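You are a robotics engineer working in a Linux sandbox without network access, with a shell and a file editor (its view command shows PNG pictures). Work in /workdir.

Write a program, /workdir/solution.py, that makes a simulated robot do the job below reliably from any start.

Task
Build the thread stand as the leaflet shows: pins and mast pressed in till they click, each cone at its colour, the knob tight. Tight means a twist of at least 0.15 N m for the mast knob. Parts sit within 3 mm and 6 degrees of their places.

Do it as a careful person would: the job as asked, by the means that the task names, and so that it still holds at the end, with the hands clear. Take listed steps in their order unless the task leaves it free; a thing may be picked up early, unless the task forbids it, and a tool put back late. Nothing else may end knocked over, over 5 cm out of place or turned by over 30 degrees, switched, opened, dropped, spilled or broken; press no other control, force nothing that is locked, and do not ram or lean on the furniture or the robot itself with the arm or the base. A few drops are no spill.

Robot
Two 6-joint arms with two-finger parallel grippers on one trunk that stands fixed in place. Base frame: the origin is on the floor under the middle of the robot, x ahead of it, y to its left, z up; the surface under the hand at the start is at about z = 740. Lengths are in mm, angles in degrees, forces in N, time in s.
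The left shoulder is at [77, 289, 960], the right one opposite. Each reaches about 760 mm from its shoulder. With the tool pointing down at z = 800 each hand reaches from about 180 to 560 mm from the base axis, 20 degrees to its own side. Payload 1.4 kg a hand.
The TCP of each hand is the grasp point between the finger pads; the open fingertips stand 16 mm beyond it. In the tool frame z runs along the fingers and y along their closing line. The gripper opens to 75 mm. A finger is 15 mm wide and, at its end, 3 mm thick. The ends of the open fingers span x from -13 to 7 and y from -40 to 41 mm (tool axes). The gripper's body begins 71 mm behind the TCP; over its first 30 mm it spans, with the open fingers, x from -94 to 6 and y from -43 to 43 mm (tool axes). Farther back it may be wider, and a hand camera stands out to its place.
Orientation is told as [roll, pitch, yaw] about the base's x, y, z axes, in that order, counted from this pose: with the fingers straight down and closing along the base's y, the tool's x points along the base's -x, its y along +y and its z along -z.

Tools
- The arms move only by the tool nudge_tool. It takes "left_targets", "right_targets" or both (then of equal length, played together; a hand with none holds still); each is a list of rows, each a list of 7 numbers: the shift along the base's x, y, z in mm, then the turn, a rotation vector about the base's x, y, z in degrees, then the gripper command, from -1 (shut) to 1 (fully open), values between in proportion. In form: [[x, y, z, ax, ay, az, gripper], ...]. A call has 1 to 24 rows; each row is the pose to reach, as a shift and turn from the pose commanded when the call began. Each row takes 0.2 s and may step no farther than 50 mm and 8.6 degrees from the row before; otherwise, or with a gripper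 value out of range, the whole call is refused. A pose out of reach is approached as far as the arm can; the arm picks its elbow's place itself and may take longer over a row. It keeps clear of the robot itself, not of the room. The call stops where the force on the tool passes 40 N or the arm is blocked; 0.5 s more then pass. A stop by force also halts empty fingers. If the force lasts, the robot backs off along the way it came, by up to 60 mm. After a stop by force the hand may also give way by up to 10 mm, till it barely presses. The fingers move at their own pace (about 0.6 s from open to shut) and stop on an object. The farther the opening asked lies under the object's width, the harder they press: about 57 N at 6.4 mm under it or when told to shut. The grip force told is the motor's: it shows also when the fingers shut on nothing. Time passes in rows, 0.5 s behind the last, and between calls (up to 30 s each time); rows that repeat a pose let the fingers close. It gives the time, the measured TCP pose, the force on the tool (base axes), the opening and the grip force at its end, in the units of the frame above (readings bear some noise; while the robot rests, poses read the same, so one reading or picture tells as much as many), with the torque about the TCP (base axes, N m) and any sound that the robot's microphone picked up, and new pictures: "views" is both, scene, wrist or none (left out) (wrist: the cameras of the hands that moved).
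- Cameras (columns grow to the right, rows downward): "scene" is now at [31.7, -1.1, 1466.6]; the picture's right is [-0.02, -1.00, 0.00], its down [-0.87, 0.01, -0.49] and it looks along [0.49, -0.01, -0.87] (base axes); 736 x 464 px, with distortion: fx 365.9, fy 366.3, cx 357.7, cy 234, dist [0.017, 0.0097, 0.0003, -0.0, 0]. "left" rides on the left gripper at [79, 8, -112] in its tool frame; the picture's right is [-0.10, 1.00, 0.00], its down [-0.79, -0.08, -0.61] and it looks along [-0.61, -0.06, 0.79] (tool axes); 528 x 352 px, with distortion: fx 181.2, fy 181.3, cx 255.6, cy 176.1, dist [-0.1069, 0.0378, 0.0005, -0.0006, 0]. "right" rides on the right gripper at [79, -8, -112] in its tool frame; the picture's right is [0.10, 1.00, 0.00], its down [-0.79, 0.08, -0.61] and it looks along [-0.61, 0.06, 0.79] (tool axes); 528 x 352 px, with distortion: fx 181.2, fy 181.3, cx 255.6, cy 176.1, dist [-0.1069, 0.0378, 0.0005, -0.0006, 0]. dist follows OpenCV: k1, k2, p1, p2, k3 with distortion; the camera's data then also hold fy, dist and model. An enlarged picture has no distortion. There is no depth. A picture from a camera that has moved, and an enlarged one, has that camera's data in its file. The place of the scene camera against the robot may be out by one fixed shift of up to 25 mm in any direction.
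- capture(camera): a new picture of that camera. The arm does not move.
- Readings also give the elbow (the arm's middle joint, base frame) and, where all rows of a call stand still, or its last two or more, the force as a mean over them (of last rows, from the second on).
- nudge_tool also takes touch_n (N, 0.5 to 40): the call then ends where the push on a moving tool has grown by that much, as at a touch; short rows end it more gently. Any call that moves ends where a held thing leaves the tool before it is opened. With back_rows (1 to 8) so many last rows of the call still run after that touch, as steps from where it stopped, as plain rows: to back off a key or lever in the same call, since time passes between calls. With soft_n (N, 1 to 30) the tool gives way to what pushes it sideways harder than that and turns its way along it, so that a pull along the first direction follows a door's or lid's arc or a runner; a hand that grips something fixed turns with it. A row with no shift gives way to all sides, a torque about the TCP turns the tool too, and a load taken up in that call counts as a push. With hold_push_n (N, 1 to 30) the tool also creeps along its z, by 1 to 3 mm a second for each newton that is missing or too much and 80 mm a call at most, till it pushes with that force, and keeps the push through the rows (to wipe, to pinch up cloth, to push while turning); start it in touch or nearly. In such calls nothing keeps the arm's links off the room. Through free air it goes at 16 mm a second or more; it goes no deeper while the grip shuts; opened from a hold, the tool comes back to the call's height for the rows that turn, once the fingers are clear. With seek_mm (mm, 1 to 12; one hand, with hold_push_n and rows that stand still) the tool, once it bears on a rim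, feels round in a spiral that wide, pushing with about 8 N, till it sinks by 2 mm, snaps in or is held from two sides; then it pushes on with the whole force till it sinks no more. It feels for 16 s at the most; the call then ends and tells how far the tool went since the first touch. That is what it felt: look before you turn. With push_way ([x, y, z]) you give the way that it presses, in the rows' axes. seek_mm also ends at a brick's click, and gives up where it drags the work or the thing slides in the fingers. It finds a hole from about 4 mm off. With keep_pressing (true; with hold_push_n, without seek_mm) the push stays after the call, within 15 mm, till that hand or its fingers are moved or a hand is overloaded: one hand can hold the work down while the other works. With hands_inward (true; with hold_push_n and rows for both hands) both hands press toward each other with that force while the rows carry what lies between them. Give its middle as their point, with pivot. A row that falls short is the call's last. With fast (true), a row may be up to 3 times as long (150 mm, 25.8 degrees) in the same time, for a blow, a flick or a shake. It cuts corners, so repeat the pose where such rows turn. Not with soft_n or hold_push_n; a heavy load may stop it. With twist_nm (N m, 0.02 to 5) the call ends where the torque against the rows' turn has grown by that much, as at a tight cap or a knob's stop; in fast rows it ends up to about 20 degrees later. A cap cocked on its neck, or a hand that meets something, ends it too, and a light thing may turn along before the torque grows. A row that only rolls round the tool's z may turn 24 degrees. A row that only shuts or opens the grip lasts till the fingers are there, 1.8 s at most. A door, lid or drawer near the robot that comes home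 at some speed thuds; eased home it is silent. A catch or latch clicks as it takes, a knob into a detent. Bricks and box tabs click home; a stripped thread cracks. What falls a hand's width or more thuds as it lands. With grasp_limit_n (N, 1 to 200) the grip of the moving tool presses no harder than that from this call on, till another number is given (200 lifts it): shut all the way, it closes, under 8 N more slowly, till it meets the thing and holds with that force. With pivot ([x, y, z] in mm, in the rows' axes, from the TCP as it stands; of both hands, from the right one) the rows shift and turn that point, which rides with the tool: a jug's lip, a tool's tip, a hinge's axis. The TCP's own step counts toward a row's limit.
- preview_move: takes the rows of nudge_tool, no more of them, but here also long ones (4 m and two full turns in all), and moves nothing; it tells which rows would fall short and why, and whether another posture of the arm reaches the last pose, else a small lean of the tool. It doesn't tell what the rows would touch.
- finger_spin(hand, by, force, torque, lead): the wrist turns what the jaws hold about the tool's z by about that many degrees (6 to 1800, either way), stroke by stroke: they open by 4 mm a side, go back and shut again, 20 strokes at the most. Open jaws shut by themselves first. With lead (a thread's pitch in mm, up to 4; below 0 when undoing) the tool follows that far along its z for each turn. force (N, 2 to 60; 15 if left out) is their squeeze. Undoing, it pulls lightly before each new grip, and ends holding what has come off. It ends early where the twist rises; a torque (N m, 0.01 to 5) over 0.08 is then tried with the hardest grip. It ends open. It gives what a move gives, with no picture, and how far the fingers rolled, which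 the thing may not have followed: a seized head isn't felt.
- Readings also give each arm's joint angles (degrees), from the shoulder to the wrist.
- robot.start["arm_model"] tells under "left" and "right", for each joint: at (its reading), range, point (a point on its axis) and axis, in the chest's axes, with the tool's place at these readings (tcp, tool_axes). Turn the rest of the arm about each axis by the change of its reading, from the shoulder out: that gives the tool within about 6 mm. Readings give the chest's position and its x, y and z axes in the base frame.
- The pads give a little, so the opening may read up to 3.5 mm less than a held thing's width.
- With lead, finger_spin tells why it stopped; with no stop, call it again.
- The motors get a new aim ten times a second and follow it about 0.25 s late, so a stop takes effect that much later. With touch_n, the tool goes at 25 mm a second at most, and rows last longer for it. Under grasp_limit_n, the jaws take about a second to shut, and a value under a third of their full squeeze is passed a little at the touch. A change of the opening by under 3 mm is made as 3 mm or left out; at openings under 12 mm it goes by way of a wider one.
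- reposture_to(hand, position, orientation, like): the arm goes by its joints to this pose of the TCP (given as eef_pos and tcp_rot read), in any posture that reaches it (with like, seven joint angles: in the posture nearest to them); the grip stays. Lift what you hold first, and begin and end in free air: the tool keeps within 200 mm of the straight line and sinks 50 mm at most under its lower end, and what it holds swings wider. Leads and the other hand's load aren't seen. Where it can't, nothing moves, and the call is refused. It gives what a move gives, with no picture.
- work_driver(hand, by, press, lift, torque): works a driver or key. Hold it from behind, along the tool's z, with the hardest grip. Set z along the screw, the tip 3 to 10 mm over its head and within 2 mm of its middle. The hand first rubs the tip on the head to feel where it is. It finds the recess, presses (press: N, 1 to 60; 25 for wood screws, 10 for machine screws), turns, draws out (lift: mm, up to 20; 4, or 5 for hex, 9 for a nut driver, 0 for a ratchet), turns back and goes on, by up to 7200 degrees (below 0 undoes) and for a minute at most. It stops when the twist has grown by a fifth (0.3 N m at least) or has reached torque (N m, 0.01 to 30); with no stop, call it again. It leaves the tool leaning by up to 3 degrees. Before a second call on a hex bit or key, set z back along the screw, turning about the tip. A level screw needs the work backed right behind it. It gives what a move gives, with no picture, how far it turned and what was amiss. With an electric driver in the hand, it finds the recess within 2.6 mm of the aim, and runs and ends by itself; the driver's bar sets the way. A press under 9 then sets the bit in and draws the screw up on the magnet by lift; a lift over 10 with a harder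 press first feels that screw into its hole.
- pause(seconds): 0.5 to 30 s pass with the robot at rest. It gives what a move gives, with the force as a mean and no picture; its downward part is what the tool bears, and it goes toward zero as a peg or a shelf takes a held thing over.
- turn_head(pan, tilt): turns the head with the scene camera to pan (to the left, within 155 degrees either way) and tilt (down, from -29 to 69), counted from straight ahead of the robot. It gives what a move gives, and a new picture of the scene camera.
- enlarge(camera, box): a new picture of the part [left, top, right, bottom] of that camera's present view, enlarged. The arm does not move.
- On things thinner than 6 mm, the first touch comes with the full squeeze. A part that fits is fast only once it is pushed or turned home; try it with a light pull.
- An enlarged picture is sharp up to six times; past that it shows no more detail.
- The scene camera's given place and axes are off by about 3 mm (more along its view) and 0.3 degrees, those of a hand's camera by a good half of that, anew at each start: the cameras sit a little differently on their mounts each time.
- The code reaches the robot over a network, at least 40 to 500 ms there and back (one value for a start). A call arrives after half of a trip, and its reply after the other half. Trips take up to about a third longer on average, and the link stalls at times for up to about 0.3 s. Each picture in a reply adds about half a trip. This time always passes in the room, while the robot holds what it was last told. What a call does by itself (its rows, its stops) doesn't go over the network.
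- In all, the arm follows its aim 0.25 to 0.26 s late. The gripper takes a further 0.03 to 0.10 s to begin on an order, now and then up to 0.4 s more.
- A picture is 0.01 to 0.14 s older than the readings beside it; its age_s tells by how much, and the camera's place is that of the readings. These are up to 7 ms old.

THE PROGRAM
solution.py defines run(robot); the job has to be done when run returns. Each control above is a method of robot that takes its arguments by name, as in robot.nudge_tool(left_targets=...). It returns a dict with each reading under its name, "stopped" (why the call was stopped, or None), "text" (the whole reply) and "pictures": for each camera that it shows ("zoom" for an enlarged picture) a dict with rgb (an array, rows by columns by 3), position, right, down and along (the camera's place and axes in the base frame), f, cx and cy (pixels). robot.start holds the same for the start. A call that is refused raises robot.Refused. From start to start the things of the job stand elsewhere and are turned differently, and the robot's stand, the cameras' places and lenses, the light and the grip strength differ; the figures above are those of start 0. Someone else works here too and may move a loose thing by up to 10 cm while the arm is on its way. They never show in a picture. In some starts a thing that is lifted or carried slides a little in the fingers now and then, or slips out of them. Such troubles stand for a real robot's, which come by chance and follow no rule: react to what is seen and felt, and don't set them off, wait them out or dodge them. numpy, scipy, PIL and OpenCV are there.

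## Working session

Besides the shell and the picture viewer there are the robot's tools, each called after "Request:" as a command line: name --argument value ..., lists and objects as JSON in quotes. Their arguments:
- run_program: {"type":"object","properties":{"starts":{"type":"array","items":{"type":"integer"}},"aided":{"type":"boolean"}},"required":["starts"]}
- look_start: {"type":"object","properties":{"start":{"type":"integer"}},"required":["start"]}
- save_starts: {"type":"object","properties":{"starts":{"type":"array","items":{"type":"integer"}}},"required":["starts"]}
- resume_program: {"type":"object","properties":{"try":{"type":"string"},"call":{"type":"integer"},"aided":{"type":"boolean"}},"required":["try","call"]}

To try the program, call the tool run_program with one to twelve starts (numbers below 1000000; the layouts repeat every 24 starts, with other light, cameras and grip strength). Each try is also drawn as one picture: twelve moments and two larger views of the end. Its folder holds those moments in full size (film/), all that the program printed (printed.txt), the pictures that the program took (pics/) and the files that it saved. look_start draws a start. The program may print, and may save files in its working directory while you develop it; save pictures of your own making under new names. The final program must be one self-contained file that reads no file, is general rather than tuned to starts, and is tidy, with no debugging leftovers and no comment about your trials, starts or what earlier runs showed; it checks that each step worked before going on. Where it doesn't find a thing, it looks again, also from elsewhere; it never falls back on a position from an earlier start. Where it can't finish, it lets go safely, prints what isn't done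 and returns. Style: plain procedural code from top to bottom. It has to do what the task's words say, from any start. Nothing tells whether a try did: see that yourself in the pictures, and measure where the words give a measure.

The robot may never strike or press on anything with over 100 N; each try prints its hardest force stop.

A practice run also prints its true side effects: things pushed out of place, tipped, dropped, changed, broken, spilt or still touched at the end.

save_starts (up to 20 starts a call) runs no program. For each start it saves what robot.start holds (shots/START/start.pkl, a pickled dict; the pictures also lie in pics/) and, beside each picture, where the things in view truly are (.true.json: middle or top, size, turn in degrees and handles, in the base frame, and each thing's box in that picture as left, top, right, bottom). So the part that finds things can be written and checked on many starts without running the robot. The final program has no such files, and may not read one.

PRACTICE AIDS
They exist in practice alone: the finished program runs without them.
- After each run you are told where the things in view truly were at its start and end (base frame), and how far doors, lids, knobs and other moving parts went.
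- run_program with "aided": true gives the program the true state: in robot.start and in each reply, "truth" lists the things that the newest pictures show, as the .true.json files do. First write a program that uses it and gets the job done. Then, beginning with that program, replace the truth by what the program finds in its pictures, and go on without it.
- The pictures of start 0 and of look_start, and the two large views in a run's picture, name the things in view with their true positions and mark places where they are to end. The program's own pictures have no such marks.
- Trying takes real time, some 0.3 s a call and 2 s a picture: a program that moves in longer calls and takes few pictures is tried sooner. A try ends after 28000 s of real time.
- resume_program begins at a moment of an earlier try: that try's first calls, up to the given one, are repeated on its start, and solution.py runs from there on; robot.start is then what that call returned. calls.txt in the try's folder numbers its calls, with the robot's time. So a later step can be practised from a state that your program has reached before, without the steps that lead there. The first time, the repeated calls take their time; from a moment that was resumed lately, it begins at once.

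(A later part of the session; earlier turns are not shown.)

```bash
cd /workdir/dev; wc -l src/*.py; cat build.sh; cat x0.py; cat src/05_dev.py src/10_head.py src/20_arms.py
```

```text
    94 src/05_dev.py
   112 src/10_head.py
   195 src/20_arms.py
   167 src/30_cameras.py
   242 src/40_shapes.py
   194 src/50_base.py
   340 src/60_parts.py
   166 src/70_plan.py
   414 src/80_handling.py
   100 src/85_survey.py
   178 src/88_knob.py
   154 src/90_job.py
  2356 total
#!/bin/bash
# build.sh main.py : dev build;  build.sh final : clean build
cd /workdir/dev
if [ "$1" = final ]; then cat src/[1-9]*.py | grep -v '#DEV' > ../solution.py
else cat src/10_head.py src/05_dev.py $(ls src/[2-9]*.py) "$@" > ../solution.py; fi
python3 -m py_compile ../solution.py; rm -rf ../__pycache__
import pickle, time
import numpy as np, cv2
np.set_printoptions(precision=1, suppress=True, linewidth=220)
LOGF = []
def log(*a):
    if not LOGF: LOGF.append(open('log.txt', 'w'))
    t = S.get('reading', {}).get('time', 0)
    print(f'[{S.get("calls",0)} {t:.0f}s]', *[round(float(x), 2) if isinstance(x, (float, np.floating)) else x for x in a], file=LOGF[0], flush=True)
def dump(name, view, *edge_sets):
    im = np.ascontiguousarray(view['rgb'][:, :, ::-1])
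    for k, e in enumerate(edge_sets):
        if len(e):
            for p in project(view, e[:, :3]): cv2.circle(im, tuple(np.round(np.clip(p,-999,9999)).astype(int)), 1 if k else 0, [(255, 0, 255), (0, 255, 0), (0, 0, 255)][k % 3], -1)
    cv2.imwrite(f'{S.get("calls",0):04d}_{name}.jpg', im, [1, 88])
def drawn(thing, view, pose=None):
    t = thing if pose is None else dict(thing, pose=pose)
    e = placed(outline(t, view['pose'][0], 3), t['pose']); return e[visible(view, e, [thing])]
def pack(v):
    if v is None: return None
    if 'jpg' not in v: v['jpg'] = cv2.imencode('.jpg', v['rgb'], [1, 96])[1]
    if 'blocked' in v and 'png' not in v: v['png'] = cv2.imencode('.png', v['blocked'])[1]
    return {k: x for k, x in v.items() if k not in ('image', 'hsv', 'even', 'rgb', 'blocked')}
def unpack(v):
    if v is None: return None
    v = dict(v); v['rgb'] = cv2.imdecode(v['jpg'], 1); v['image'] = cv2.GaussianBlur(v['rgb'].astype(np.float32) / 255, (0, 0), .6)
    v['blocked'] = cv2.imdecode(v['png'], 0) if 'png' in v else hand_mask(v) if v.get('camera') in HANDS and not isinstance(S[v['camera']]['holds'], int) else np.zeros(v['rgb'].shape[:2], np.uint8)
    return v
def keep(name, view, **more):
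    ix = lambda t: next((i for i, p in enumerate(S['parts']) if p is t), None)
    light = lambda t: {k: (pack(x) if k == 'view' else x) for k, x in t.items()}
    st = {k: S[k] for k in S if k not in ('robot', 'truth', 'second')}
    st['fixed'] = [light(t) for t in S['fixed']]; st['parts'] = [light(t) for t in S['parts']]; st['head'] = pack(S['head'])
    st['reading'] = {k: x for k, x in S['reading'].items() if k not in ('pictures', 'arm_model')}
    for h in HANDS: st[h] = dict(S[h], holds=ix(S[h]['holds']), lens=pack(S[h]['lens']))
    if 'thing' in more: more['thing'] = ix(more['thing'])
    if 'second' in more: more['second'] = pack(more['second'])
    pickle.dump(dict(S=st, view=pack(view), **more), open(f'{S.get("calls",0):04d}_{name}.pkl', 'wb'))
def restore(data, robot=None):
    d = pickle.load(open(data, 'rb')) if isinstance(data, str) else pickle.loads(data); S.clear(); S.update(d['S']); S['head'] = unpack(S['head'])
    for t in S['fixed'] + S['parts']:
        t['view'] = unpack(t.get('view'))
        for k, x in dict(last_seen=None, missed_at=None, handled=False, home=False, done=False, failures=[], hunts=0, bumped=False).items(): t.setdefault(k, x)
    for h in HANDS: S[h]['lens'] = unpack(S[h]['lens']); S[h]['holds'] = None if S[h]['holds'] is None else S['parts'][S[h]['holds']]
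    S['second'] = unpack(d.get('second'))
    if robot is not None: S['robot'] = Spy(robot)
    return unpack(d['view']), (S['parts'][d['thing']] if d.get('thing') is not None else None)
def note(what, *a):
    if what in ('settle', 'travel', 'say'): log(what, *a)
    if what == 'locate':
        view, edges, spread, x, share, count = a
        log('locate', view['camera'], 'WIDE' if spread > 1 else '', x, share, count)
    if what == 'located' and not a[0]['located']: log('locate FAILED'); dump('nolocate', a[0], marks_in(a[0]))
    if what == 'before':
        name, thing, views = a; S['was'] = thing['pose']
        keep(name, views[0], thing=thing, **({'second': views[1]} if name == 'held' and len(views) > 1 else {}))
    if what == 'after':
        name, thing, views, share, hand = a; t = inverse(tool(hand)) if name == 'held' else (np.zeros(3), EYE3)
        log(name, tint_of(thing), difference(compose(t, thing['pose']), compose(t, S['was'])), share, 'ev', evidence(views[0], thing), 'w', opening(hand))
        for k, view in enumerate(views[:1 + (name == 'held')]): dump(name + 'H' * k, view, drawn(thing, view, S['was']), drawn(thing, view))
    if what == 'state': state(*a)
    if what == 'look':
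        hand, thing = a
        if thing['kind'] in STEEL: p = held_pose(hand); v = close_up(hand, p[0], 30); dump('gauge', v, drawn(thing, v, p))
    if what == 'press':
        hand, force, goal, give = a; r = S['reading']; q = read_angles(hand)
        state(hand, f'press {force}', goal)
        _, J = jacobian(lambda x: difference(forward(hand, x), forward(hand, q)), q)
        tau = np.degrees(J[:3].T @ r[hand + '_force']) / 1000 + J[3:].T @ r[hand + '_ft_torque']
        log('   lead', joints(hand, S[hand]['command'])[0] - q, 'tau', tau, 'off', q - joints_for(hand, goal)[0])
    if what == 'plan':
        m = a[0]; h = m['hand']
        one = lambda t: f"tilt {np.degrees(np.arccos(-t[1][2,2])):.0f} margin {reach_margin(h,t):.0f} J {joints_for(h,t)[0].round()}"
        log('==== PLAN', tint_of(m['thing']), h, m['cost'], 'from', (m['thing']['pose'][0] - S['base'][0]).round(), 'up' if is_upright(m['thing']) else 'LYING', 'to', (m['place'][0] - S['base'][0]).round(), 'last' if m['last'] else 'VIA', 'grip', compose(inverse(m['thing']['pose']), m['take'])[0], one(m['take']), '>', one(m['give']), f'cpu {time.process_time():.0f}')
    if what == 'found':
        thing, view, score = a; log('found', tint_of(thing), score, *([(thing['pose'][0] - S['base'][0]).round(), thing['pose'][1][:, 2]] if thing['pose'] else []))
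    if what == 'view':
        name, view, things = a; dump(name, view, *[np.vstack([drawn(t, view) for t in things if t['pose'] is not None] + [np.zeros((0, 12))])]); keep(name, view)
class Spy:
    def __init__(s, robot): s.r = robot; s.start = robot.start; s.Refused = robot.Refused
    def __getattr__(s, name):
        def call(**kw):
            S['calls'] = S.get('calls', 0) + 1
            r = getattr(s.r, name)(**kw)
            if name == 'nudge_tool':
                with open('trace.pkl', 'ab') as f: pickle.dump((S['calls'], kw, {k: x for k, x in r.items() if k not in ('pictures', 'text', 'truth')}, {h: (S[h]['command'], S[h]['shoulder']) for h in HANDS}), f)
            if 'truth' in r: S['truth'] = r['truth']
            known = ('time', 'left_', 'right_', 'chest', 'head', 'left joints', 'right joints')
            extra = [l for l in r['text'].split('\n') if not l.startswith(known)]
            if name != 'enlarge' and (extra or r['stopped']): log('  SAYS', name, r['stopped'], '|', ' | '.join(l for l in extra if not r['stopped'] or r['stopped'] not in l))
            return r
        return call
def state(hand, tag='', goal=None):
    r = S['reading']; t = tool(hand)
    log(tag, hand, 'at', t[0], 'miss' if goal else '', difference(t, goal) if goal else '', 'F', r[hand + '_force'], 'T', r[hand + '_ft_torque'], 'w', r[hand + '_gripper_width'], 'g', r[hand + '_grip_force'])
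"""Builds the thread stand of the leaflet with two soft arms.

Everything is measured in pictures.  The head camera finds the base and the parts; the hand cameras
find the base again and so tell where the hands truly are, which the motors' readings do not.
Lengths are in mm, angles in degrees.
"""
import contextlib
import functools
import itertools

import cv2
import numpy as np
from scipy.linalg import block_diag
from scipy.ndimage import gaussian_filter1d

UP = np.array([0., 0., 1.])
EYE3 = np.eye(3)
DOWN = np.diag([-1., 1., -1.])
HANDS = ('left', 'right')

# Heights of the table, the mat on it and the top of the stand's base.
TABLE, MAT, DECK = 740., 751., 769.
PIN_HOLES = (122., 52., -52., -122.)

# The state of a run: the robot, its last reading, both arms and all that has been found.
S = {}


class Trouble(Exception):
    """A step did not work out."""


# ---------------------------------------------------------------- geometry

def turn(vector):
    return cv2.Rodrigues(np.radians(np.asarray(vector, float)))[0]


def turn_of(matrix):
    return np.degrees(cv2.Rodrigues(np.asarray(matrix, float))[0].ravel())


def length(vector):
    return float(np.linalg.norm(vector))


def unit(vector):
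    return vector / max(length(vector), 1e-9)


def heading(vector):
    return float(np.degrees(np.arctan2(vector[1], vector[0])))


def wrapped(angle, period=360.):
    return (angle + period / 2) % period - period / 2


def about_z(angle):
    return turn([0, 0, angle])


def leaning(yaw, tilt):
    """The tool pointing down, its tip swung outward by tilt toward the direction yaw."""
    return about_z(yaw) @ turn([0, -tilt, 0]) @ DOWN


def swing(start, end):
    """The shortest turn that brings one direction onto another."""
    axis = np.cross(start, end)
    return turn(unit(axis) * np.degrees(np.arctan2(length(axis), start @ end)))


def compose(a, b):
    """A pose is a place and three axes; both may be stacks of many."""
    return a[0] + (a[1] @ np.asarray(b[0], float)[..., None])[..., 0], a[1] @ b[1]


def inverse(a):
    back = np.swapaxes(a[1], -1, -2)
    return -(back @ a[0][..., None])[..., 0], back


def stacked(poses):
    return np.array([pose[0] for pose in poses]), np.array([pose[1] for pose in poses])


def raised(pose, height):
    return pose[0] + height * UP, pose[1]


def shifted(pose, shift):
    return pose[0] + shift, pose[1]


def between(a, b, share):
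    return a[0] + share * (b[0] - a[0]), turn(share * turn_of(b[1] @ a[1].T)) @ a[1]


def difference(a, b):
    """The shift and the turn that lead from pose b to pose a."""
    return np.r_[a[0] - b[0], turn_of(a[1] @ b[1].T)]


def displaced(pose, step):
    return pose[0] + step[:3], turn(step[3:]) @ pose[1]


def jacobian(function, x, step=1e-3):
    value = function(x)
    return value, np.stack([(function(x + step * e) - value) / step for e in np.eye(len(x))], -1)


# ---------------------------------------------------------------- the arms

UPPER_ARM, FOREARM, FOREARM_BEND, WRIST = 264., 252.24, 13.76, 74.
TCP_FROM_WRIST = np.array([44., 0., 166.3])
JOINT_LOW = np.array([-140., -80., 2., -88., 2., -118.])
JOINT_HIGH = np.array([140., 115., 175., 88., 178., 118.])
JOINT_PLAY = np.array([.05, .27, .12, .52, .52, .55])

# Spread of the errors of a reading: six joint offsets, a shift, the camera's mount (shift and turn)
# and a remainder (shift and turn) that holds only near the present posture.
ERROR_SPREAD = np.array([.6, .6, .6, 3, 3, 3, 15, 15, 15, .4, .4, .4, .3, .3, .3, .7, .7, .7, .17, .17, .17])

# What play in the joints or a load can add to that remainder.
SLACK = np.r_[np.zeros(15), 3, 3, 3, .8, .8, .8]


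def side_of(hand):
    return 1. if hand == 'right' else -1.


def other(hand):
    return 'left' if hand == 'right' else 'right'


def shoulder(hand):
    return S[hand]['shoulder']


def joints(hand, pose):
    """The joint angles for a read pose, and how far the arm is stretched between shoulder and wrist."""
    side = side_of(hand)
    x, y, z = np.moveaxis(pose[0] - pose[1] @ TCP_FROM_WRIST - shoulder(hand), -1, 0)
    azimuth = np.arctan2(y, x)
    ahead, left, up = np.moveaxis(pose[1], (-2, -1), (0, 1))
    outward = np.cos(azimuth) * ahead + np.sin(azimuth) * left
    across = np.cos(azimuth) * left - np.sin(azimuth) * ahead
    sway = -np.arcsin(np.clip(across[2], -1, 1))
    pitch = np.arctan2(outward[2], up[2]) % (2 * np.pi)
    roll = np.arctan2(across[0], across[1])
    out, high = np.hypot(x, y) - 20 - WRIST * np.sin(pitch), z - WRIST * np.cos(pitch)
    stretch = np.hypot(out, high)
    bend = np.arccos(np.clip((stretch ** 2 - UPPER_ARM ** 2 - FOREARM ** 2) / (2 * UPPER_ARM * FOREARM), -1, 1))
    lift = np.arctan2(out, high) - np.arctan2(FOREARM * np.sin(bend), UPPER_ARM + FOREARM * np.cos(bend))
    elbow = bend + np.radians(FOREARM_BEND)
    angles = [side * azimuth, lift, elbow, pitch - lift - elbow, np.pi / 2 + side * sway, side * roll]
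    return np.degrees(np.stack(angles, -1)), stretch


def forward(hand, angles):
    side = side_of(hand)
    slopes = np.radians([angles[1], angles[1] + angles[2] - FOREARM_BEND, angles[1:4].sum()])
    links = np.array([UPPER_ARM, FOREARM, WRIST])
    plane = about_z(side * angles[0])
    axes = plane @ turn([0, angles[1:4].sum(), 0]) @ turn([side * (angles[4] - 90), 0, 0]) @ about_z(side * angles[5])
    wrist = shoulder(hand) + plane @ [20 + links @ np.sin(slopes), 0, links @ np.cos(slopes)]
    return wrist + axes @ TCP_FROM_WRIST, axes


def true_of(hand, read, errors=None):
    """Where the tool truly is at a read pose."""
    e = S[hand]['errors'] if errors is None else errors
    place, axes = forward(hand, joints(hand, read)[0] + e[:6])
    return displaced((place + e[6:9] + axes @ e[9:12], axes @ turn(e[12:15])), e[15:])


def joints_for(hand, true):
    """The joint readings at which the tool truly has a pose, and the arm's stretch there."""
    e = S[hand]['errors']
    place, axes = displaced(true, -e[15:])
    axes = axes @ turn(-e[12:15])
    angles, stretch = joints(hand, (place - e[6:9] - axes @ e[9:12], axes))
    return angles - e[:6], stretch


def reach_margin(hand, true):
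    """What is left to the arm's limits at a pose, in mm of stretch or thirds of a degree."""
    angles, stretch = joints_for(hand, true)
    angular = 3 * np.minimum(angles - JOINT_LOW, JOINT_HIGH - angles).min(-1)
    return np.minimum(np.minimum(512 - stretch, stretch - 170), angular)


def reading(hand):
    roll, pitch, yaw = S['reading'][hand + '_tcp_rot']
    axes = about_z(yaw) @ turn([0, pitch, 0]) @ turn([roll, 0, 0]) @ DOWN
    return np.array(S['reading'][hand + '_eef_pos'], float), axes


def tool(hand):
    return true_of(hand, reading(hand))


def opening(hand):
    return float(S['reading'][hand + '_gripper_width'])


def start_arms():
    for hand in HANDS:
        start = S['robot'].start
        picture = start['pictures'][hand]
        read = reading(hand)
        mount = compose(inverse(read), camera_pose(picture))
        axis = np.array(start['chest position'], float) + start['arm_model'][hand]['point'][0]
        S[hand] = dict(
            shoulder=np.array([axis[0], axis[1], start['chest position'][2]]), command=read, grip=1., holds=None,
            lost=False, errors=np.zeros(21), doubt=np.diag(ERROR_SPREAD ** 2), checked_at=None, lens=picture,
            mount=mount, told_mount=mount)


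def read_angles(hand):
    return joints(hand, reading(hand))[0]


def send(hand, reads, grips=None, views='none', **options):
    """Plays read poses, 24 rows to a call, till something stops the hand; returns the last reply."""
    arm = S[hand]
    grips = [arm['grip']] * len(reads) if grips is None else grips
    for first in range(0, len(reads), 24):
        last = min(first + 24, len(reads)) - 1
        rows = [[float(v) for v in (*difference(reads[k], arm['command']), grips[k])] for k in range(first, last + 1)]
        S['reading'] = reply = S['robot'].nudge_tool(**{hand + '_targets': rows}, views=views, **options)
        S['heard'] += reply['text'].partition('heard:')[2].partition('\n')[0]
        arm['command'], arm['grip'] = reads[last], grips[last]
        if reply['stopped']:
            arm['command'] = reading(hand)
            arm['lost'] = arm['lost'] or 'left the tool' in reply['stopped']
            break
    return reply


def rows_to(start, end, shift=48., angle=8.3):
    step = difference(end, start)
    count = int(np.ceil(max(length(step[:3]) / shift, length(step[3:]) / angle, 1e-6)))
    return [between(start, end, (k + 1) / count) for k in range(count)]


def drive(hand, postures, rest=1, **options):
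    """Commands one set of joint angles after the other, and repeats the last."""
    reads = [S[hand]['command']]
    for angles in postures:
        reads += rows_to(reads[-1], forward(hand, angles))
    return send(hand, reads[1:] + reads[-1:] * rest, **options)


def move(hand, *poses, shift=38., **options):
    """Moves through true poses, with a little more for the joints' friction; returns why it stopped."""
    path = [tool(hand)]
    for pose in poses:
        path += rows_to(path[-1], pose, shift, 7.)
    angles = joints_for(hand, stacked(path))[0]
    return drive(hand, angles[1:] + JOINT_PLAY * np.clip(np.diff(angles, axis=0) / .1, -1, 1), **options)['stopped']


def anchor(hand):
    """In free air the command cannot lie farther off than the joints' friction allows; the rest is sag or drift."""
    angles = read_angles(hand)
    lead = joints(hand, S[hand]['command'])[0] - angles
    S[hand]['command'] = forward(hand, angles + np.clip(lead, -JOINT_PLAY, JOINT_PLAY))


def miss_of(hand, goal, point):
    """The way from a point of the tool to where a pose would have it."""
    return compose(goal, (point, EYE3))[0] - compose(tool(hand), (point, EYE3))[0]


def joint_slopes(hand, angles, point):
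    """How a point of the tool moves with each joint, in mm a degree."""
    return jacobian(lambda a: compose(forward(hand, a), (point, EYE3))[0], angles)[1]


def settle(hand, goal, within=1., point=(0, 0, 0), along=UP, tries=12):
    """Creeps up to a true pose till a point of the tool is near a line through its place, or the tool touches.

    The wrist's joints stick too much for small steps, so these are left to the first three.
    """
    for attempt in range(tries):
        anchor(hand)
        angles, miss = read_angles(hand), miss_of(hand, goal, point)
        askew = length(difference(goal, tool(hand))[3:]) > 1.2 + attempt / 10
        if length(miss - miss[2] * along) < within + attempt / 15 and abs(miss[2]) < 1.5 + attempt / 10 and not askew:
            break
        way = joints_for(hand, goal)[0] - angles
        if not askew:
            way = np.r_[.8 * np.linalg.solve(joint_slopes(hand, angles, point)[:, :3], miss), 0, 0, 0]
        if drive(hand, [angles + way + JOINT_PLAY * np.clip(way / .1, -1, 1)], rest=2, touch_n=10)['stopped']:
            break
    note('settle', hand, attempt, miss - miss[2] * along, miss[2], difference(goal, tool(hand))[3:])  #DEV


def grip_for(width):
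    return float(np.clip(width / 37.5 - 1, -1, 1))


def set_opening(hand, width, **options):
    return send(hand, [S[hand]['command']] * 2, [grip_for(width)] * 2, **options)
```

```bash
cd /workdir/dev; cat src/30_cameras.py src/40_shapes.py
```

```text
# ---------------------------------------------------------------- cameras and edges

GREY = np.array([.33, .34, .33])


def camera_pose(picture):
    axes = np.stack([picture['right'], picture['down'], picture['along']], 1)
    u, _, v = np.linalg.svd(axes)
    return np.array(picture['position'], float), u @ v


def project(view, points, pose=None):
    place, axes = view['pose'] if pose is None else pose
    local = (np.asarray(points, float) - place) @ axes
    depth = np.maximum(local[..., 2], 1.)
    x, y = local[..., 0] / depth, local[..., 1] / depth
    if 'dist' in view:
        r2 = np.minimum(x * x + y * y, 4.)
        k = 1 + r2 * (view['dist'][0] + r2 * view['dist'][1])
        x, y = k * x, k * y
    return np.stack([view['f'] * x + view['cx'], view.get('fy', view['f']) * y + view['cy']], -1)


def in_view(view, points, border=4):
    height, width = view['rgb'].shape[:2]
    pixels = project(view, points)
    ray = np.asarray(points, float) - view['pose'][0]
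    ahead = ray @ view['pose'][1][:, 2] > .4 * np.linalg.norm(ray, axis=-1)
    return ahead & (pixels >= border).all(-1) & (pixels <= [width - 1 - border, height - 1 - border]).all(-1)


def on_level(view, pixels, height):
    """The points at a height that pixels of an undistorted view show."""
    pixels = np.asarray(pixels, float)
    local = np.concatenate([(pixels - [view['cx'], view['cy']]) / view['f'], np.ones(pixels.shape[:-1] + (1,))], -1)
    rays = local @ view['pose'][1].T
    return view['pose'][0] + rays * ((height - view['pose'][0][2]) / np.minimum(rays[..., 2], -.02))[..., None]


def view_of(picture, camera):
    """A picture with its camera's true pose, as far as that is known."""
    view = dict(picture, camera=camera, cx=picture['cx'] - .5, cy=picture['cy'] - .5,
                image=cv2.GaussianBlur(picture['rgb'].astype(np.float32) / 255, (0, 0), .6))
    if camera == 'scene':
        view['pose'] = displaced(camera_pose(picture), S['head_error'])
    else:
        view['read'] = compose(camera_pose(picture), inverse(S[camera]['told_mount']))
        view['pose'] = compose(true_of(camera, view['read']), S[camera]['mount'])
    view['blocked'] = hand_mask(view)
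    return view


def lens_of(camera):
    return S['head'] if camera == 'scene' else S[camera]['lens']


def enlarged(camera, box=None):
    """A sharp picture of a box of a camera's view, or of all of it."""
    height, width = lens_of(camera)['rgb'].shape[:2]
    left, top, right, bottom = (0, 0, width - 1, height - 1) if box is None else box
    wide = min(max(right - left, (bottom - top) * width / height, width / 6), width - 1)
    high = wide * (height - 1) / (width - 1)
    x = np.clip((left + right - wide) / 2, 0, width - 1 - wide)
    y = np.clip((top + bottom - high) / 2, 0, height - 1 - high)
    reply = S['robot'].enlarge(camera=camera, box=[float(v) for v in (x, y, x + wide, y + high)])
    return view_of(reply['pictures']['zoom'], camera)


def close_up(camera, points, margin=10.):
    """A sharp picture that just shows the points, with a margin in mm round them."""
    lens = lens_of(camera)
    pose = displaced(camera_pose(lens), S['head_error']) if camera == 'scene' else compose(tool(camera), S[camera]['mount'])
    points = np.atleast_2d(points)
    pixels = project(lens, points, pose)
    spare = margin * lens['f'] / np.linalg.norm(points - pose[0], axis=1).min()
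    return enlarged(camera, np.r_[pixels.min(0) - spare, pixels.max(0) + spare])


# An edge sample is a row: its point, the way out of the shape, the way along the edge, and the colour
# step expected on the way out (zeros: any step).

def line_edge(start, end, outward, spacing, step=(0, 0, 0)):
    start, end = np.asarray(start, float), np.asarray(end, float)
    count = max(2, int(length(end - start) / spacing))
    points = start + ((np.arange(count) + .7) / (count + .4))[:, None] * (end - start)
    return np.c_[points, np.tile(np.r_[outward, unit(end - start), step], (count, 1))]


def box_edges(x0, x1, y0, y1, z, spacing, step=(0, 0, 0)):
    return np.vstack([line_edge((x0, y0, z), (x1, y0, z), (0, -1, 0), spacing, step),
                      line_edge((x1, y0, z), (x1, y1, z), (1, 0, 0), spacing, step),
                      line_edge((x1, y1, z), (x0, y1, z), (0, 1, 0), spacing, step),
                      line_edge((x0, y1, z), (x0, y0, z), (-1, 0, 0), spacing, step)])


def ring_edge(centre, radius, count, step=(0, 0, 0)):
    angles = (np.arange(count) + .5) * 2 * np.pi / count
    outward = np.c_[np.cos(angles), np.sin(angles), np.zeros(count)]
    return np.c_[centre + radius * outward, outward, np.cross(UP, outward), np.tile(step, (count, 1))]


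def placed(edges, pose):
    place, axes = pose
    return np.c_[edges[:, :3] @ axes.T + place, edges[:, 3:6] @ axes.T, edges[:, 6:9] @ axes.T, edges[:, 9:]]


def edge_normals(view, edges, pose=None):
    pixels = project(view, edges[:, :3], pose)
    along = project(view, edges[:, :3] + .05 * edges[:, 6:9], pose) - pixels
    outward = project(view, edges[:, :3] + .05 * edges[:, 3:6], pose) - pixels
    normals = np.c_[along[:, 1], -along[:, 0]] / np.maximum(np.linalg.norm(along, axis=1), 1e-9)[:, None]
    return pixels, normals * np.where((normals * outward).sum(1) < 0, -1, 1)[:, None]


def find_edges(view, edges, reach, pose=None):
    """Looks across each edge sample, by up to reach pixels: the pixels found, their normals, which were."""
    pixels, normals = edge_normals(view, edges, pose)
    offsets = np.arange(-np.ceil(reach) - 2, np.ceil(reach) + 2.1, .5)
    spots = (pixels[:, None] + offsets[:, None] * normals[:, None]).astype(np.float32)
    colours = cv2.remap(view['image'], spots[..., 0], spots[..., 1], cv2.INTER_LINEAR, borderMode=cv2.BORDER_REPLICATE)
    slopes = 2 * gaussian_filter1d(colours, max(1.6, reach / 5), axis=1, order=1)
    signed = edges[:, 9:].any(1)[:, None]
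    strength = np.where(signed, (slopes * edges[:, None, 9:]).sum(2), .6 * np.linalg.norm(slopes, axis=2))
    before, here, after = strength[:, 3:-5], strength[:, 4:-4], strength[:, 5:-3]
    score = np.where((here >= before) & (here > after) & (here > .008), np.sqrt(np.abs(here)), 0)
    best = (score * np.exp(-.5 * (offsets[4:-4] / reach) ** 2)).argmax(1)
    rows = np.arange(len(edges))
    a, b, c = before[rows, best], here[rows, best], after[rows, best]
    offset = offsets[4:-4][best] + np.clip(.25 * (a - c) / np.minimum(a - 2 * b + c, -1e-9), -.5, .5)
    return pixels + offset[:, None] * normals, normals, score[rows, best] > 0


def fit_edges(scenes, prior, reaches, start=None):
    """Fits numbers with a prior spread (a covariance) to edges in pictures.

    scenes(x) lists (view, edges, camera pose); the reaches are pixels of the sharpest view.  Returns the numbers,
    what the pictures alone tell of them (an information matrix), and the share and the number of the samples
    that lie on an edge.
    """
    stiffness = np.linalg.inv(prior)
    x = np.zeros(len(prior)) if start is None else np.array(start, float)
    told, good = 0 * prior, np.zeros(0, bool)
    for reach in reaches:
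        shown = [scene for scene in scenes(x) if len(scene[1])]
        if not shown:
            break
        sizes = [view['f'] / np.linalg.norm(edges[:, :3] - pose[0], axis=1).min() for view, edges, pose in shown]
        found = [find_edges(view, edges, max(1.5, reach * size / max(sizes)), pose)
                 for (view, edges, pose), size in zip(shown, sizes)]
        pixels, normals, seen = (np.concatenate(part) for part in zip(*found))

        def misses(numbers):
            drawn = np.vstack([project(view, edges[:, :3], pose) for view, edges, pose in scenes(numbers)])
            return ((drawn - pixels) * normals).sum(1)

        miss, slope = jacobian(misses, x)
        scale = max(.35, reach / 4)
        step = np.zeros(len(x))
        for _ in range(6):
            weight = seen / (1 + ((miss + slope @ step) / scale) ** 2) / (2.5 * scale) ** 2
            told = slope.T * weight @ slope
            step = -np.linalg.solve(told + stiffness, slope.T * weight @ miss + stiffness @ x)
        x = x + step
        good = seen & (np.abs(miss + slope @ step) < 1.)
    return x, told, float(good.mean()) if len(good) else 0., int(good.sum())


# ---------------------------------------------------------------- shapes

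# A thing is a dict with its kind and its pose: the middle of its foot, and its axes with z along it.
# It is made of pieces, each from one height to another: round with two radii, or square with two half sides.
SHAPES = {
    'pin': (('round', 0, 2.5, 2.8, 4), ('round', 2.5, 74, 4, 4), ('round', 74, 82, 4, 1.5)),
    'disc': (('round', 0, 4.8, 24.8, 24.8),),
    'holder': (('round', 0, 9.5, 12.5, 12.5), ('round', 9.5, 30.2, 12.5, 9.5)),
    'cone': (('round', 0, 75.5, 24.2, 17.2), ('round', 75.5, 86, 9, 8.5)),
    'mast': (('square', 0, 1.5, 3.7, 5.7), ('square', 1.5, 160.3, 5, 7), ('square', 160.3, 165, 4, 4),
             ('round', 165, 176.5, 3, 3)),
    'bar': (('square', 0, 8, 9, 138),),
    'knob': (('round', 0, 6, 7, 7), ('round', 6, 16.3, 12.7, 12.7), ('round', 16.3, 19.3, 11.5, 7.9)),
    'base': (('square', 0, 18, 45.5, 158),),
    'rack': (('square', 0, 20.4, 14, 82),),
    'block': (('square', 0, 23, 18, 20),),
    'pedestal': (('round', 0, 7, 20, 20),),
    'cleats': (('square', 0, 10, 54, 166),),
    'mat': (('square', 0, 11, 174, 374),),
    'leaflet': (('square', 0, 302, 1, 212),),
    'chest': (('square', 0, 80, 150, 415),),
    'shoulder': (('round', 0, 160, 75, 75),),
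}

# The mouths of the holes in a thing: at which height, how far along y, and their radius.
MOUTHS = {
    'disc': ((0, 0, 4.8), (4.8, 0, 4.8)),
    'holder': ((0, 0, 4.4), (30.2, 0, 4.4)),
    'cone': ((0, 0, 14), (86, 0, 6.8)),
    'bar': tuple((z, y, 3.6) for z in (0, 8) for y in PIN_HOLES),
    'knob': ((0, 0, 3.2),),
}


def distance_to(thing, points):
    """How far points lie outside a thing (inside: below zero)."""
    local = (points - thing['pose'][0]) @ thing['pose'][1]
    x, y, z = np.abs(local[..., 0]), np.abs(local[..., 1]), local[..., 2]
    distance = np.inf
    for form, low, high, a, b in SHAPES[thing['kind']]:
        if form == 'round':
            across = np.hypot(x, y) - np.interp(z, (low, high), (a, b))
        else:
            across = np.hypot(np.maximum(x - a, 0), np.maximum(y - b, 0)) + np.minimum(np.maximum(x - a, y - b), 0)
        along = np.maximum(low - z, z - high)
        outside = np.hypot(np.maximum(across, 0), np.maximum(along, 0))
        distance = np.minimum(distance, outside + np.minimum(np.maximum(across, along), 0))
    return distance


def height_of(kind):
    return SHAPES[kind][-1][2]


def is_round(kind):
    return SHAPES[kind][0][0] == 'round'


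@functools.cache
def hull_points(kind):
    """Points all over the outside of a thing, in its own axes."""
    points = []
    for form, low, high, a, b in SHAPES[kind]:
        for share in np.linspace(0, 1, 2 + int((high - low) / 25)):
            z = low + share * (high - low)
            if form == 'round':
                points += list(ring_edge(z * UP, a + share * (b - a), 16 if a > 5 else 8)[:, :3])
            else:
                points += [(x, y, z) for x in (-a, a) for y in np.linspace(-b, b, 2 + int(b / 10))]
    return np.array(points, float)


@functools.cache
def size_of(kind):
    """The radius of a ball that holds a thing."""
    return float(np.linalg.norm(hull_points(kind) - height_of(kind) / 2 * UP, axis=1).max())


def hull_of(thing):
    return hull_points(thing['kind']) @ thing['pose'][1].T + thing['pose'][0]


def point_of(thing, height):
    return thing['pose'][0] + thing['pose'][1][:, 2] * height


def middle_of(thing):
    return point_of(thing, height_of(thing['kind']) / 2)


def outline(thing, eye, spacing):
    """The edges of a thing that show from a place, in its own axes."""
    kind, eye = thing['kind'], (eye - thing['pose'][0]) @ thing['pose'][1]
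    edges = []
    for form, low, high, a, b in SHAPES[kind]:
        if form == 'square':
            edges += [box_edges(-a, a, -b, b, z, spacing) for z in (low, high)]
            edges += [line_edge((x, y, low), (x, y, high), (x, y, 0), spacing) for x in (-a, a) for y in (-b, b)]
            continue
        edges += [ring_edge(z * UP, radius, 4 + int(6.3 * radius / spacing)) for z, radius in ((low, a), (high, b))
                  if kind in ('cone', 'knob') or z in (0, height_of(kind))]
        facing = (a + (b - a) / (high - low) * (eye[2] - low)) / max(length(eye[:2]), 1e-6)
        for side in (-1, 1) if abs(facing) < 1 else ():
            out = about_z(heading(eye) + side * np.degrees(np.arccos(facing)))[:, 0]
            edges.append(line_edge(a * out + low * UP, b * out + high * UP, out, spacing))
    edges += [ring_edge(np.array([0, y, z]), radius, 4 + int(6.3 * radius / spacing)) for z, y, radius in MOUTHS.get(kind, ())]
    edges = np.vstack(edges)
    rays = eye - edges[:, :3]
    steps = 2 * size_of(kind) * .65 ** np.arange(12)[:, None] / np.linalg.norm(rays, axis=1)[:, None, None]
    depth = distance_to(dict(kind=kind, pose=(np.zeros(3), EYE3)), edges[:, None, :3] + steps * rays[:, None])
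    return edges[depth.min(1) > -.12]


# A finger's sections from its tip back: z, the least x and the thickness (tool axes).
FINGER = np.array([(16, -9, 3), (0, -18, 7), (-20, -30, 14), (-42, -48, 24), (-60, -56, 26)], float)

# A finger's outline as its hand's camera sees it: lines from point to point, and the way out along y.
FINGER_OUTLINE = (((4.8, 3.8, 14.8), (4.8, 7.9, -8.2), 1), ((4.8, 9.5, -13.2), (4.8, 15.8, -28.2), 1),
                  ((4.8, 0, 14.8), (-5.7, 0, 14.8), -1), ((-5.7, 0, 14.8), (-25.3, 0, -10.2), -1))

# Boxes round the gripper's body, the wrist and the hand's camera: from and to along the tool's x, y and z.
HAND_BOXES = (((-94, 6), (-55, 55), (-115, -60)), ((-90, 2), (-48, 48), (-240, -115)),
              ((0, 105), (-32, 32), (-145, -90)))


def finger_points(width):
    """Points all over the two fingers, in the tool's axes."""
    points = []
    for z in (16, 8, 0, -10, -20, -31, -42, -52, -60):
        low, thick = (np.interp(-z, -FINGER[:, 0], FINGER[:, k]) for k in (1, 2))
        points += [(x, y + width / 2, z) for x in np.linspace(low, 5, 2 + int(-low / 15)) for y in (0, thick)]
    return np.array(points), np.array(points) * [1, -1, 1]


def hand_balls(hand):
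    """Balls (x, y, z, radius) in the tool's axes that cover the shut hand, and how each goes along as it opens."""
    lens, axes = S[hand]['mount']
    camera = lens - 11 * axes[:, 2]
    body = [(x, y, -73, 12) for x in (-84, -64, -44, -24, -4) for y in (-42, -14, 14, 42)]
    body += [(-44, 0, -112, 32), (-44, 0, -150, 34), (-44, 0, -185, 45), (-85, 0, -105, 18), (*camera, 19)]
    body += [(x, camera[1], -124, 10) for x in (5, 25, 45, 65)]
    fingers = finger_points(0)
    balls = np.vstack([np.c_[np.vstack(fingers), np.zeros(2 * len(fingers[0]))], body])
    return balls, np.r_[np.repeat([.5, -.5], len(fingers[0])), np.zeros(len(body))]


def forearm_points(hand, poses):
    """Points along the forearm, the wrist and the motor that stands out from it, for a stack of the tool's poses."""
    first, second, third, fourth = np.radians(joints_for(hand, poses)[0].T[:4])
    pitch = second + third + fourth
    slopes = np.stack([second, second + third - np.radians(FOREARM_BEND), pitch, pitch - np.pi / 2], 1)
    links = [(UPPER_ARM, FOREARM * share, 0, 0) for share in (.4, .6, .8, 1)]
    links = np.array(links + [(UPPER_ARM, FOREARM, WRIST, 0), (UPPER_ARM, FOREARM, WRIST - 10, 55)]).T
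    out, azimuth = 20 + np.sin(slopes) @ links, side_of(hand) * first[:, None]
    points = np.stack([out * np.cos(azimuth), out * np.sin(azimuth), np.cos(slopes) @ links], -1)
    return points + shoulder(hand) + S[hand]['errors'][6:9]


def gaps(points, radii, things, far=40.):
    """For each row of balls, the least gap to any of the things, up to far."""
    least = np.full(len(points), float(far))
    low, high = points.min(1) - radii.max() - far, points.max(1) + radii.max() + far
    for thing in things:
        hull = hull_of(thing)
        rows = np.flatnonzero((low < hull.max(0)).all(1) & (high > hull.min(0)).all(1))
        offsets = np.abs(points[rows] - (hull.max(0) + hull.min(0)) / 2) - np.ptp(hull, axis=0) / 2
        row, column = np.nonzero(np.maximum(np.maximum(offsets[..., 0], offsets[..., 1]), offsets[..., 2]) < radii + far)
        np.minimum.at(least, rows[row], distance_to(thing, points[rows[row], column]) - radii[column])
    return least


def arm_points(hand, poses, widths):
    """The balls of a hand and its forearm in the room, for a stack of poses: their middles and their radii."""
    balls, spread = hand_balls(hand)
    points = balls[:, :3] @ np.swapaxes(poses[1], 1, 2) + poses[0][:, None]
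    points += spread[:, None] * (np.reshape(widths, (-1, 1)) * poses[1][:, :, 1])[:, None]
    forearm = forearm_points(hand, poses)
    return np.concatenate([points, forearm], 1), np.r_[balls[:, 3], np.full(forearm.shape[1], 40.)]


def standing_things(without=()):
    held = [S[hand]['holds'] for hand in HANDS]
    return [thing for thing in S['fixed'] + S['parts']
            if thing['pose'] is not None and not any(thing is t for t in (*without, *held))]


def held_pose(hand, tool_pose=None):
    return compose(tool(hand) if tool_pose is None else tool_pose, S[hand]['holds']['in_hand'])


def bulk(hand, poses):
    """The balls of a hand, its forearm and its load, for a stack of poses: their middles and their radii."""
    points, radii = arm_points(hand, poses, max(opening(hand), 37.5 * (S[hand]['grip'] + 1)))
    held = S[hand]['holds']
    if held is None:
        return points, radii
    load = hull_of(dict(held, pose=held['in_hand'])) @ np.swapaxes(poses[1], 1, 2) + poses[0][:, None]
    return np.concatenate([points, load], 1), np.r_[radii, np.zeros(load.shape[1])]


def hand_mask(view):
    """Marks the pixels that a hand covers: the camera's own, or for the head camera one that holds a thing."""
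    mask = np.zeros(view['rgb'].shape[:2], np.uint8)
    for hand in HANDS:
        own = view['camera'] == hand
        if own or (view['camera'] == 'scene' and S[hand]['holds'] is not None):
            eye = S[hand]['mount'] if own else compose(inverse(tool(hand)), view['pose'])
            boxes = [list(itertools.product(*box)) for box in HAND_BOXES[:1 if own else 3]]
            for piece in (*finger_points(opening(hand)), *boxes):
                corners = np.clip(project(view, piece, eye), -9000, 9000)
                cv2.fillConvexPoly(mask, cv2.convexHull(corners.astype(np.int32)), 1)
            mask = cv2.dilate(mask, np.ones((int(4 * view['f'] / length(eye[0])) | 1,) * 2, np.uint8))
    return mask


def hidden(view, points, without=()):
    """Which points other things or a hand hide in a view."""
    eye = view['pose'][0]
    rays = eye - points
    far = np.linalg.norm(rays, axis=1)
    rays = rays / far[:, None]
    things = [thing for thing in standing_things(without) if thing['kind'] in (*RESTS, 'base')]
    things += [dict(kind=S[hand]['holds']['kind'], pose=held_pose(hand)) for hand in HANDS
               if S[hand]['holds'] is not None and not any(S[hand]['holds'] is t for t in without)]
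    covered = np.zeros(len(points), bool)
    for thing in things:
        size = size_of(thing['kind'])
        closest = ((middle_of(thing) - points) * rays).sum(1)
        near = np.linalg.norm(points + closest[:, None] * rays - middle_of(thing), axis=1) < size + 2
        if near.any():
            steps = np.clip(closest[near, None] + np.arange(-size, size + 3, 3.), 4, far[near, None])
            gaps = distance_to(thing, points[near, None] + steps[..., None] * rays[near, None]).min(1)
            covered[near] |= gaps < (-.5 if thing['kind'] in ('base', 'disc') else 1.)
    u, v = np.clip(project(view, points), 0, np.array(view['blocked'].shape[::-1]) - 1).astype(int).T
    return covered | (view['blocked'][v, u] > 0)


def visible(view, edges, without=()):
    keep = in_view(view, edges[:, :3])
    keep[keep] = ~hidden(view, edges[keep, :3], without)
    return keep
```

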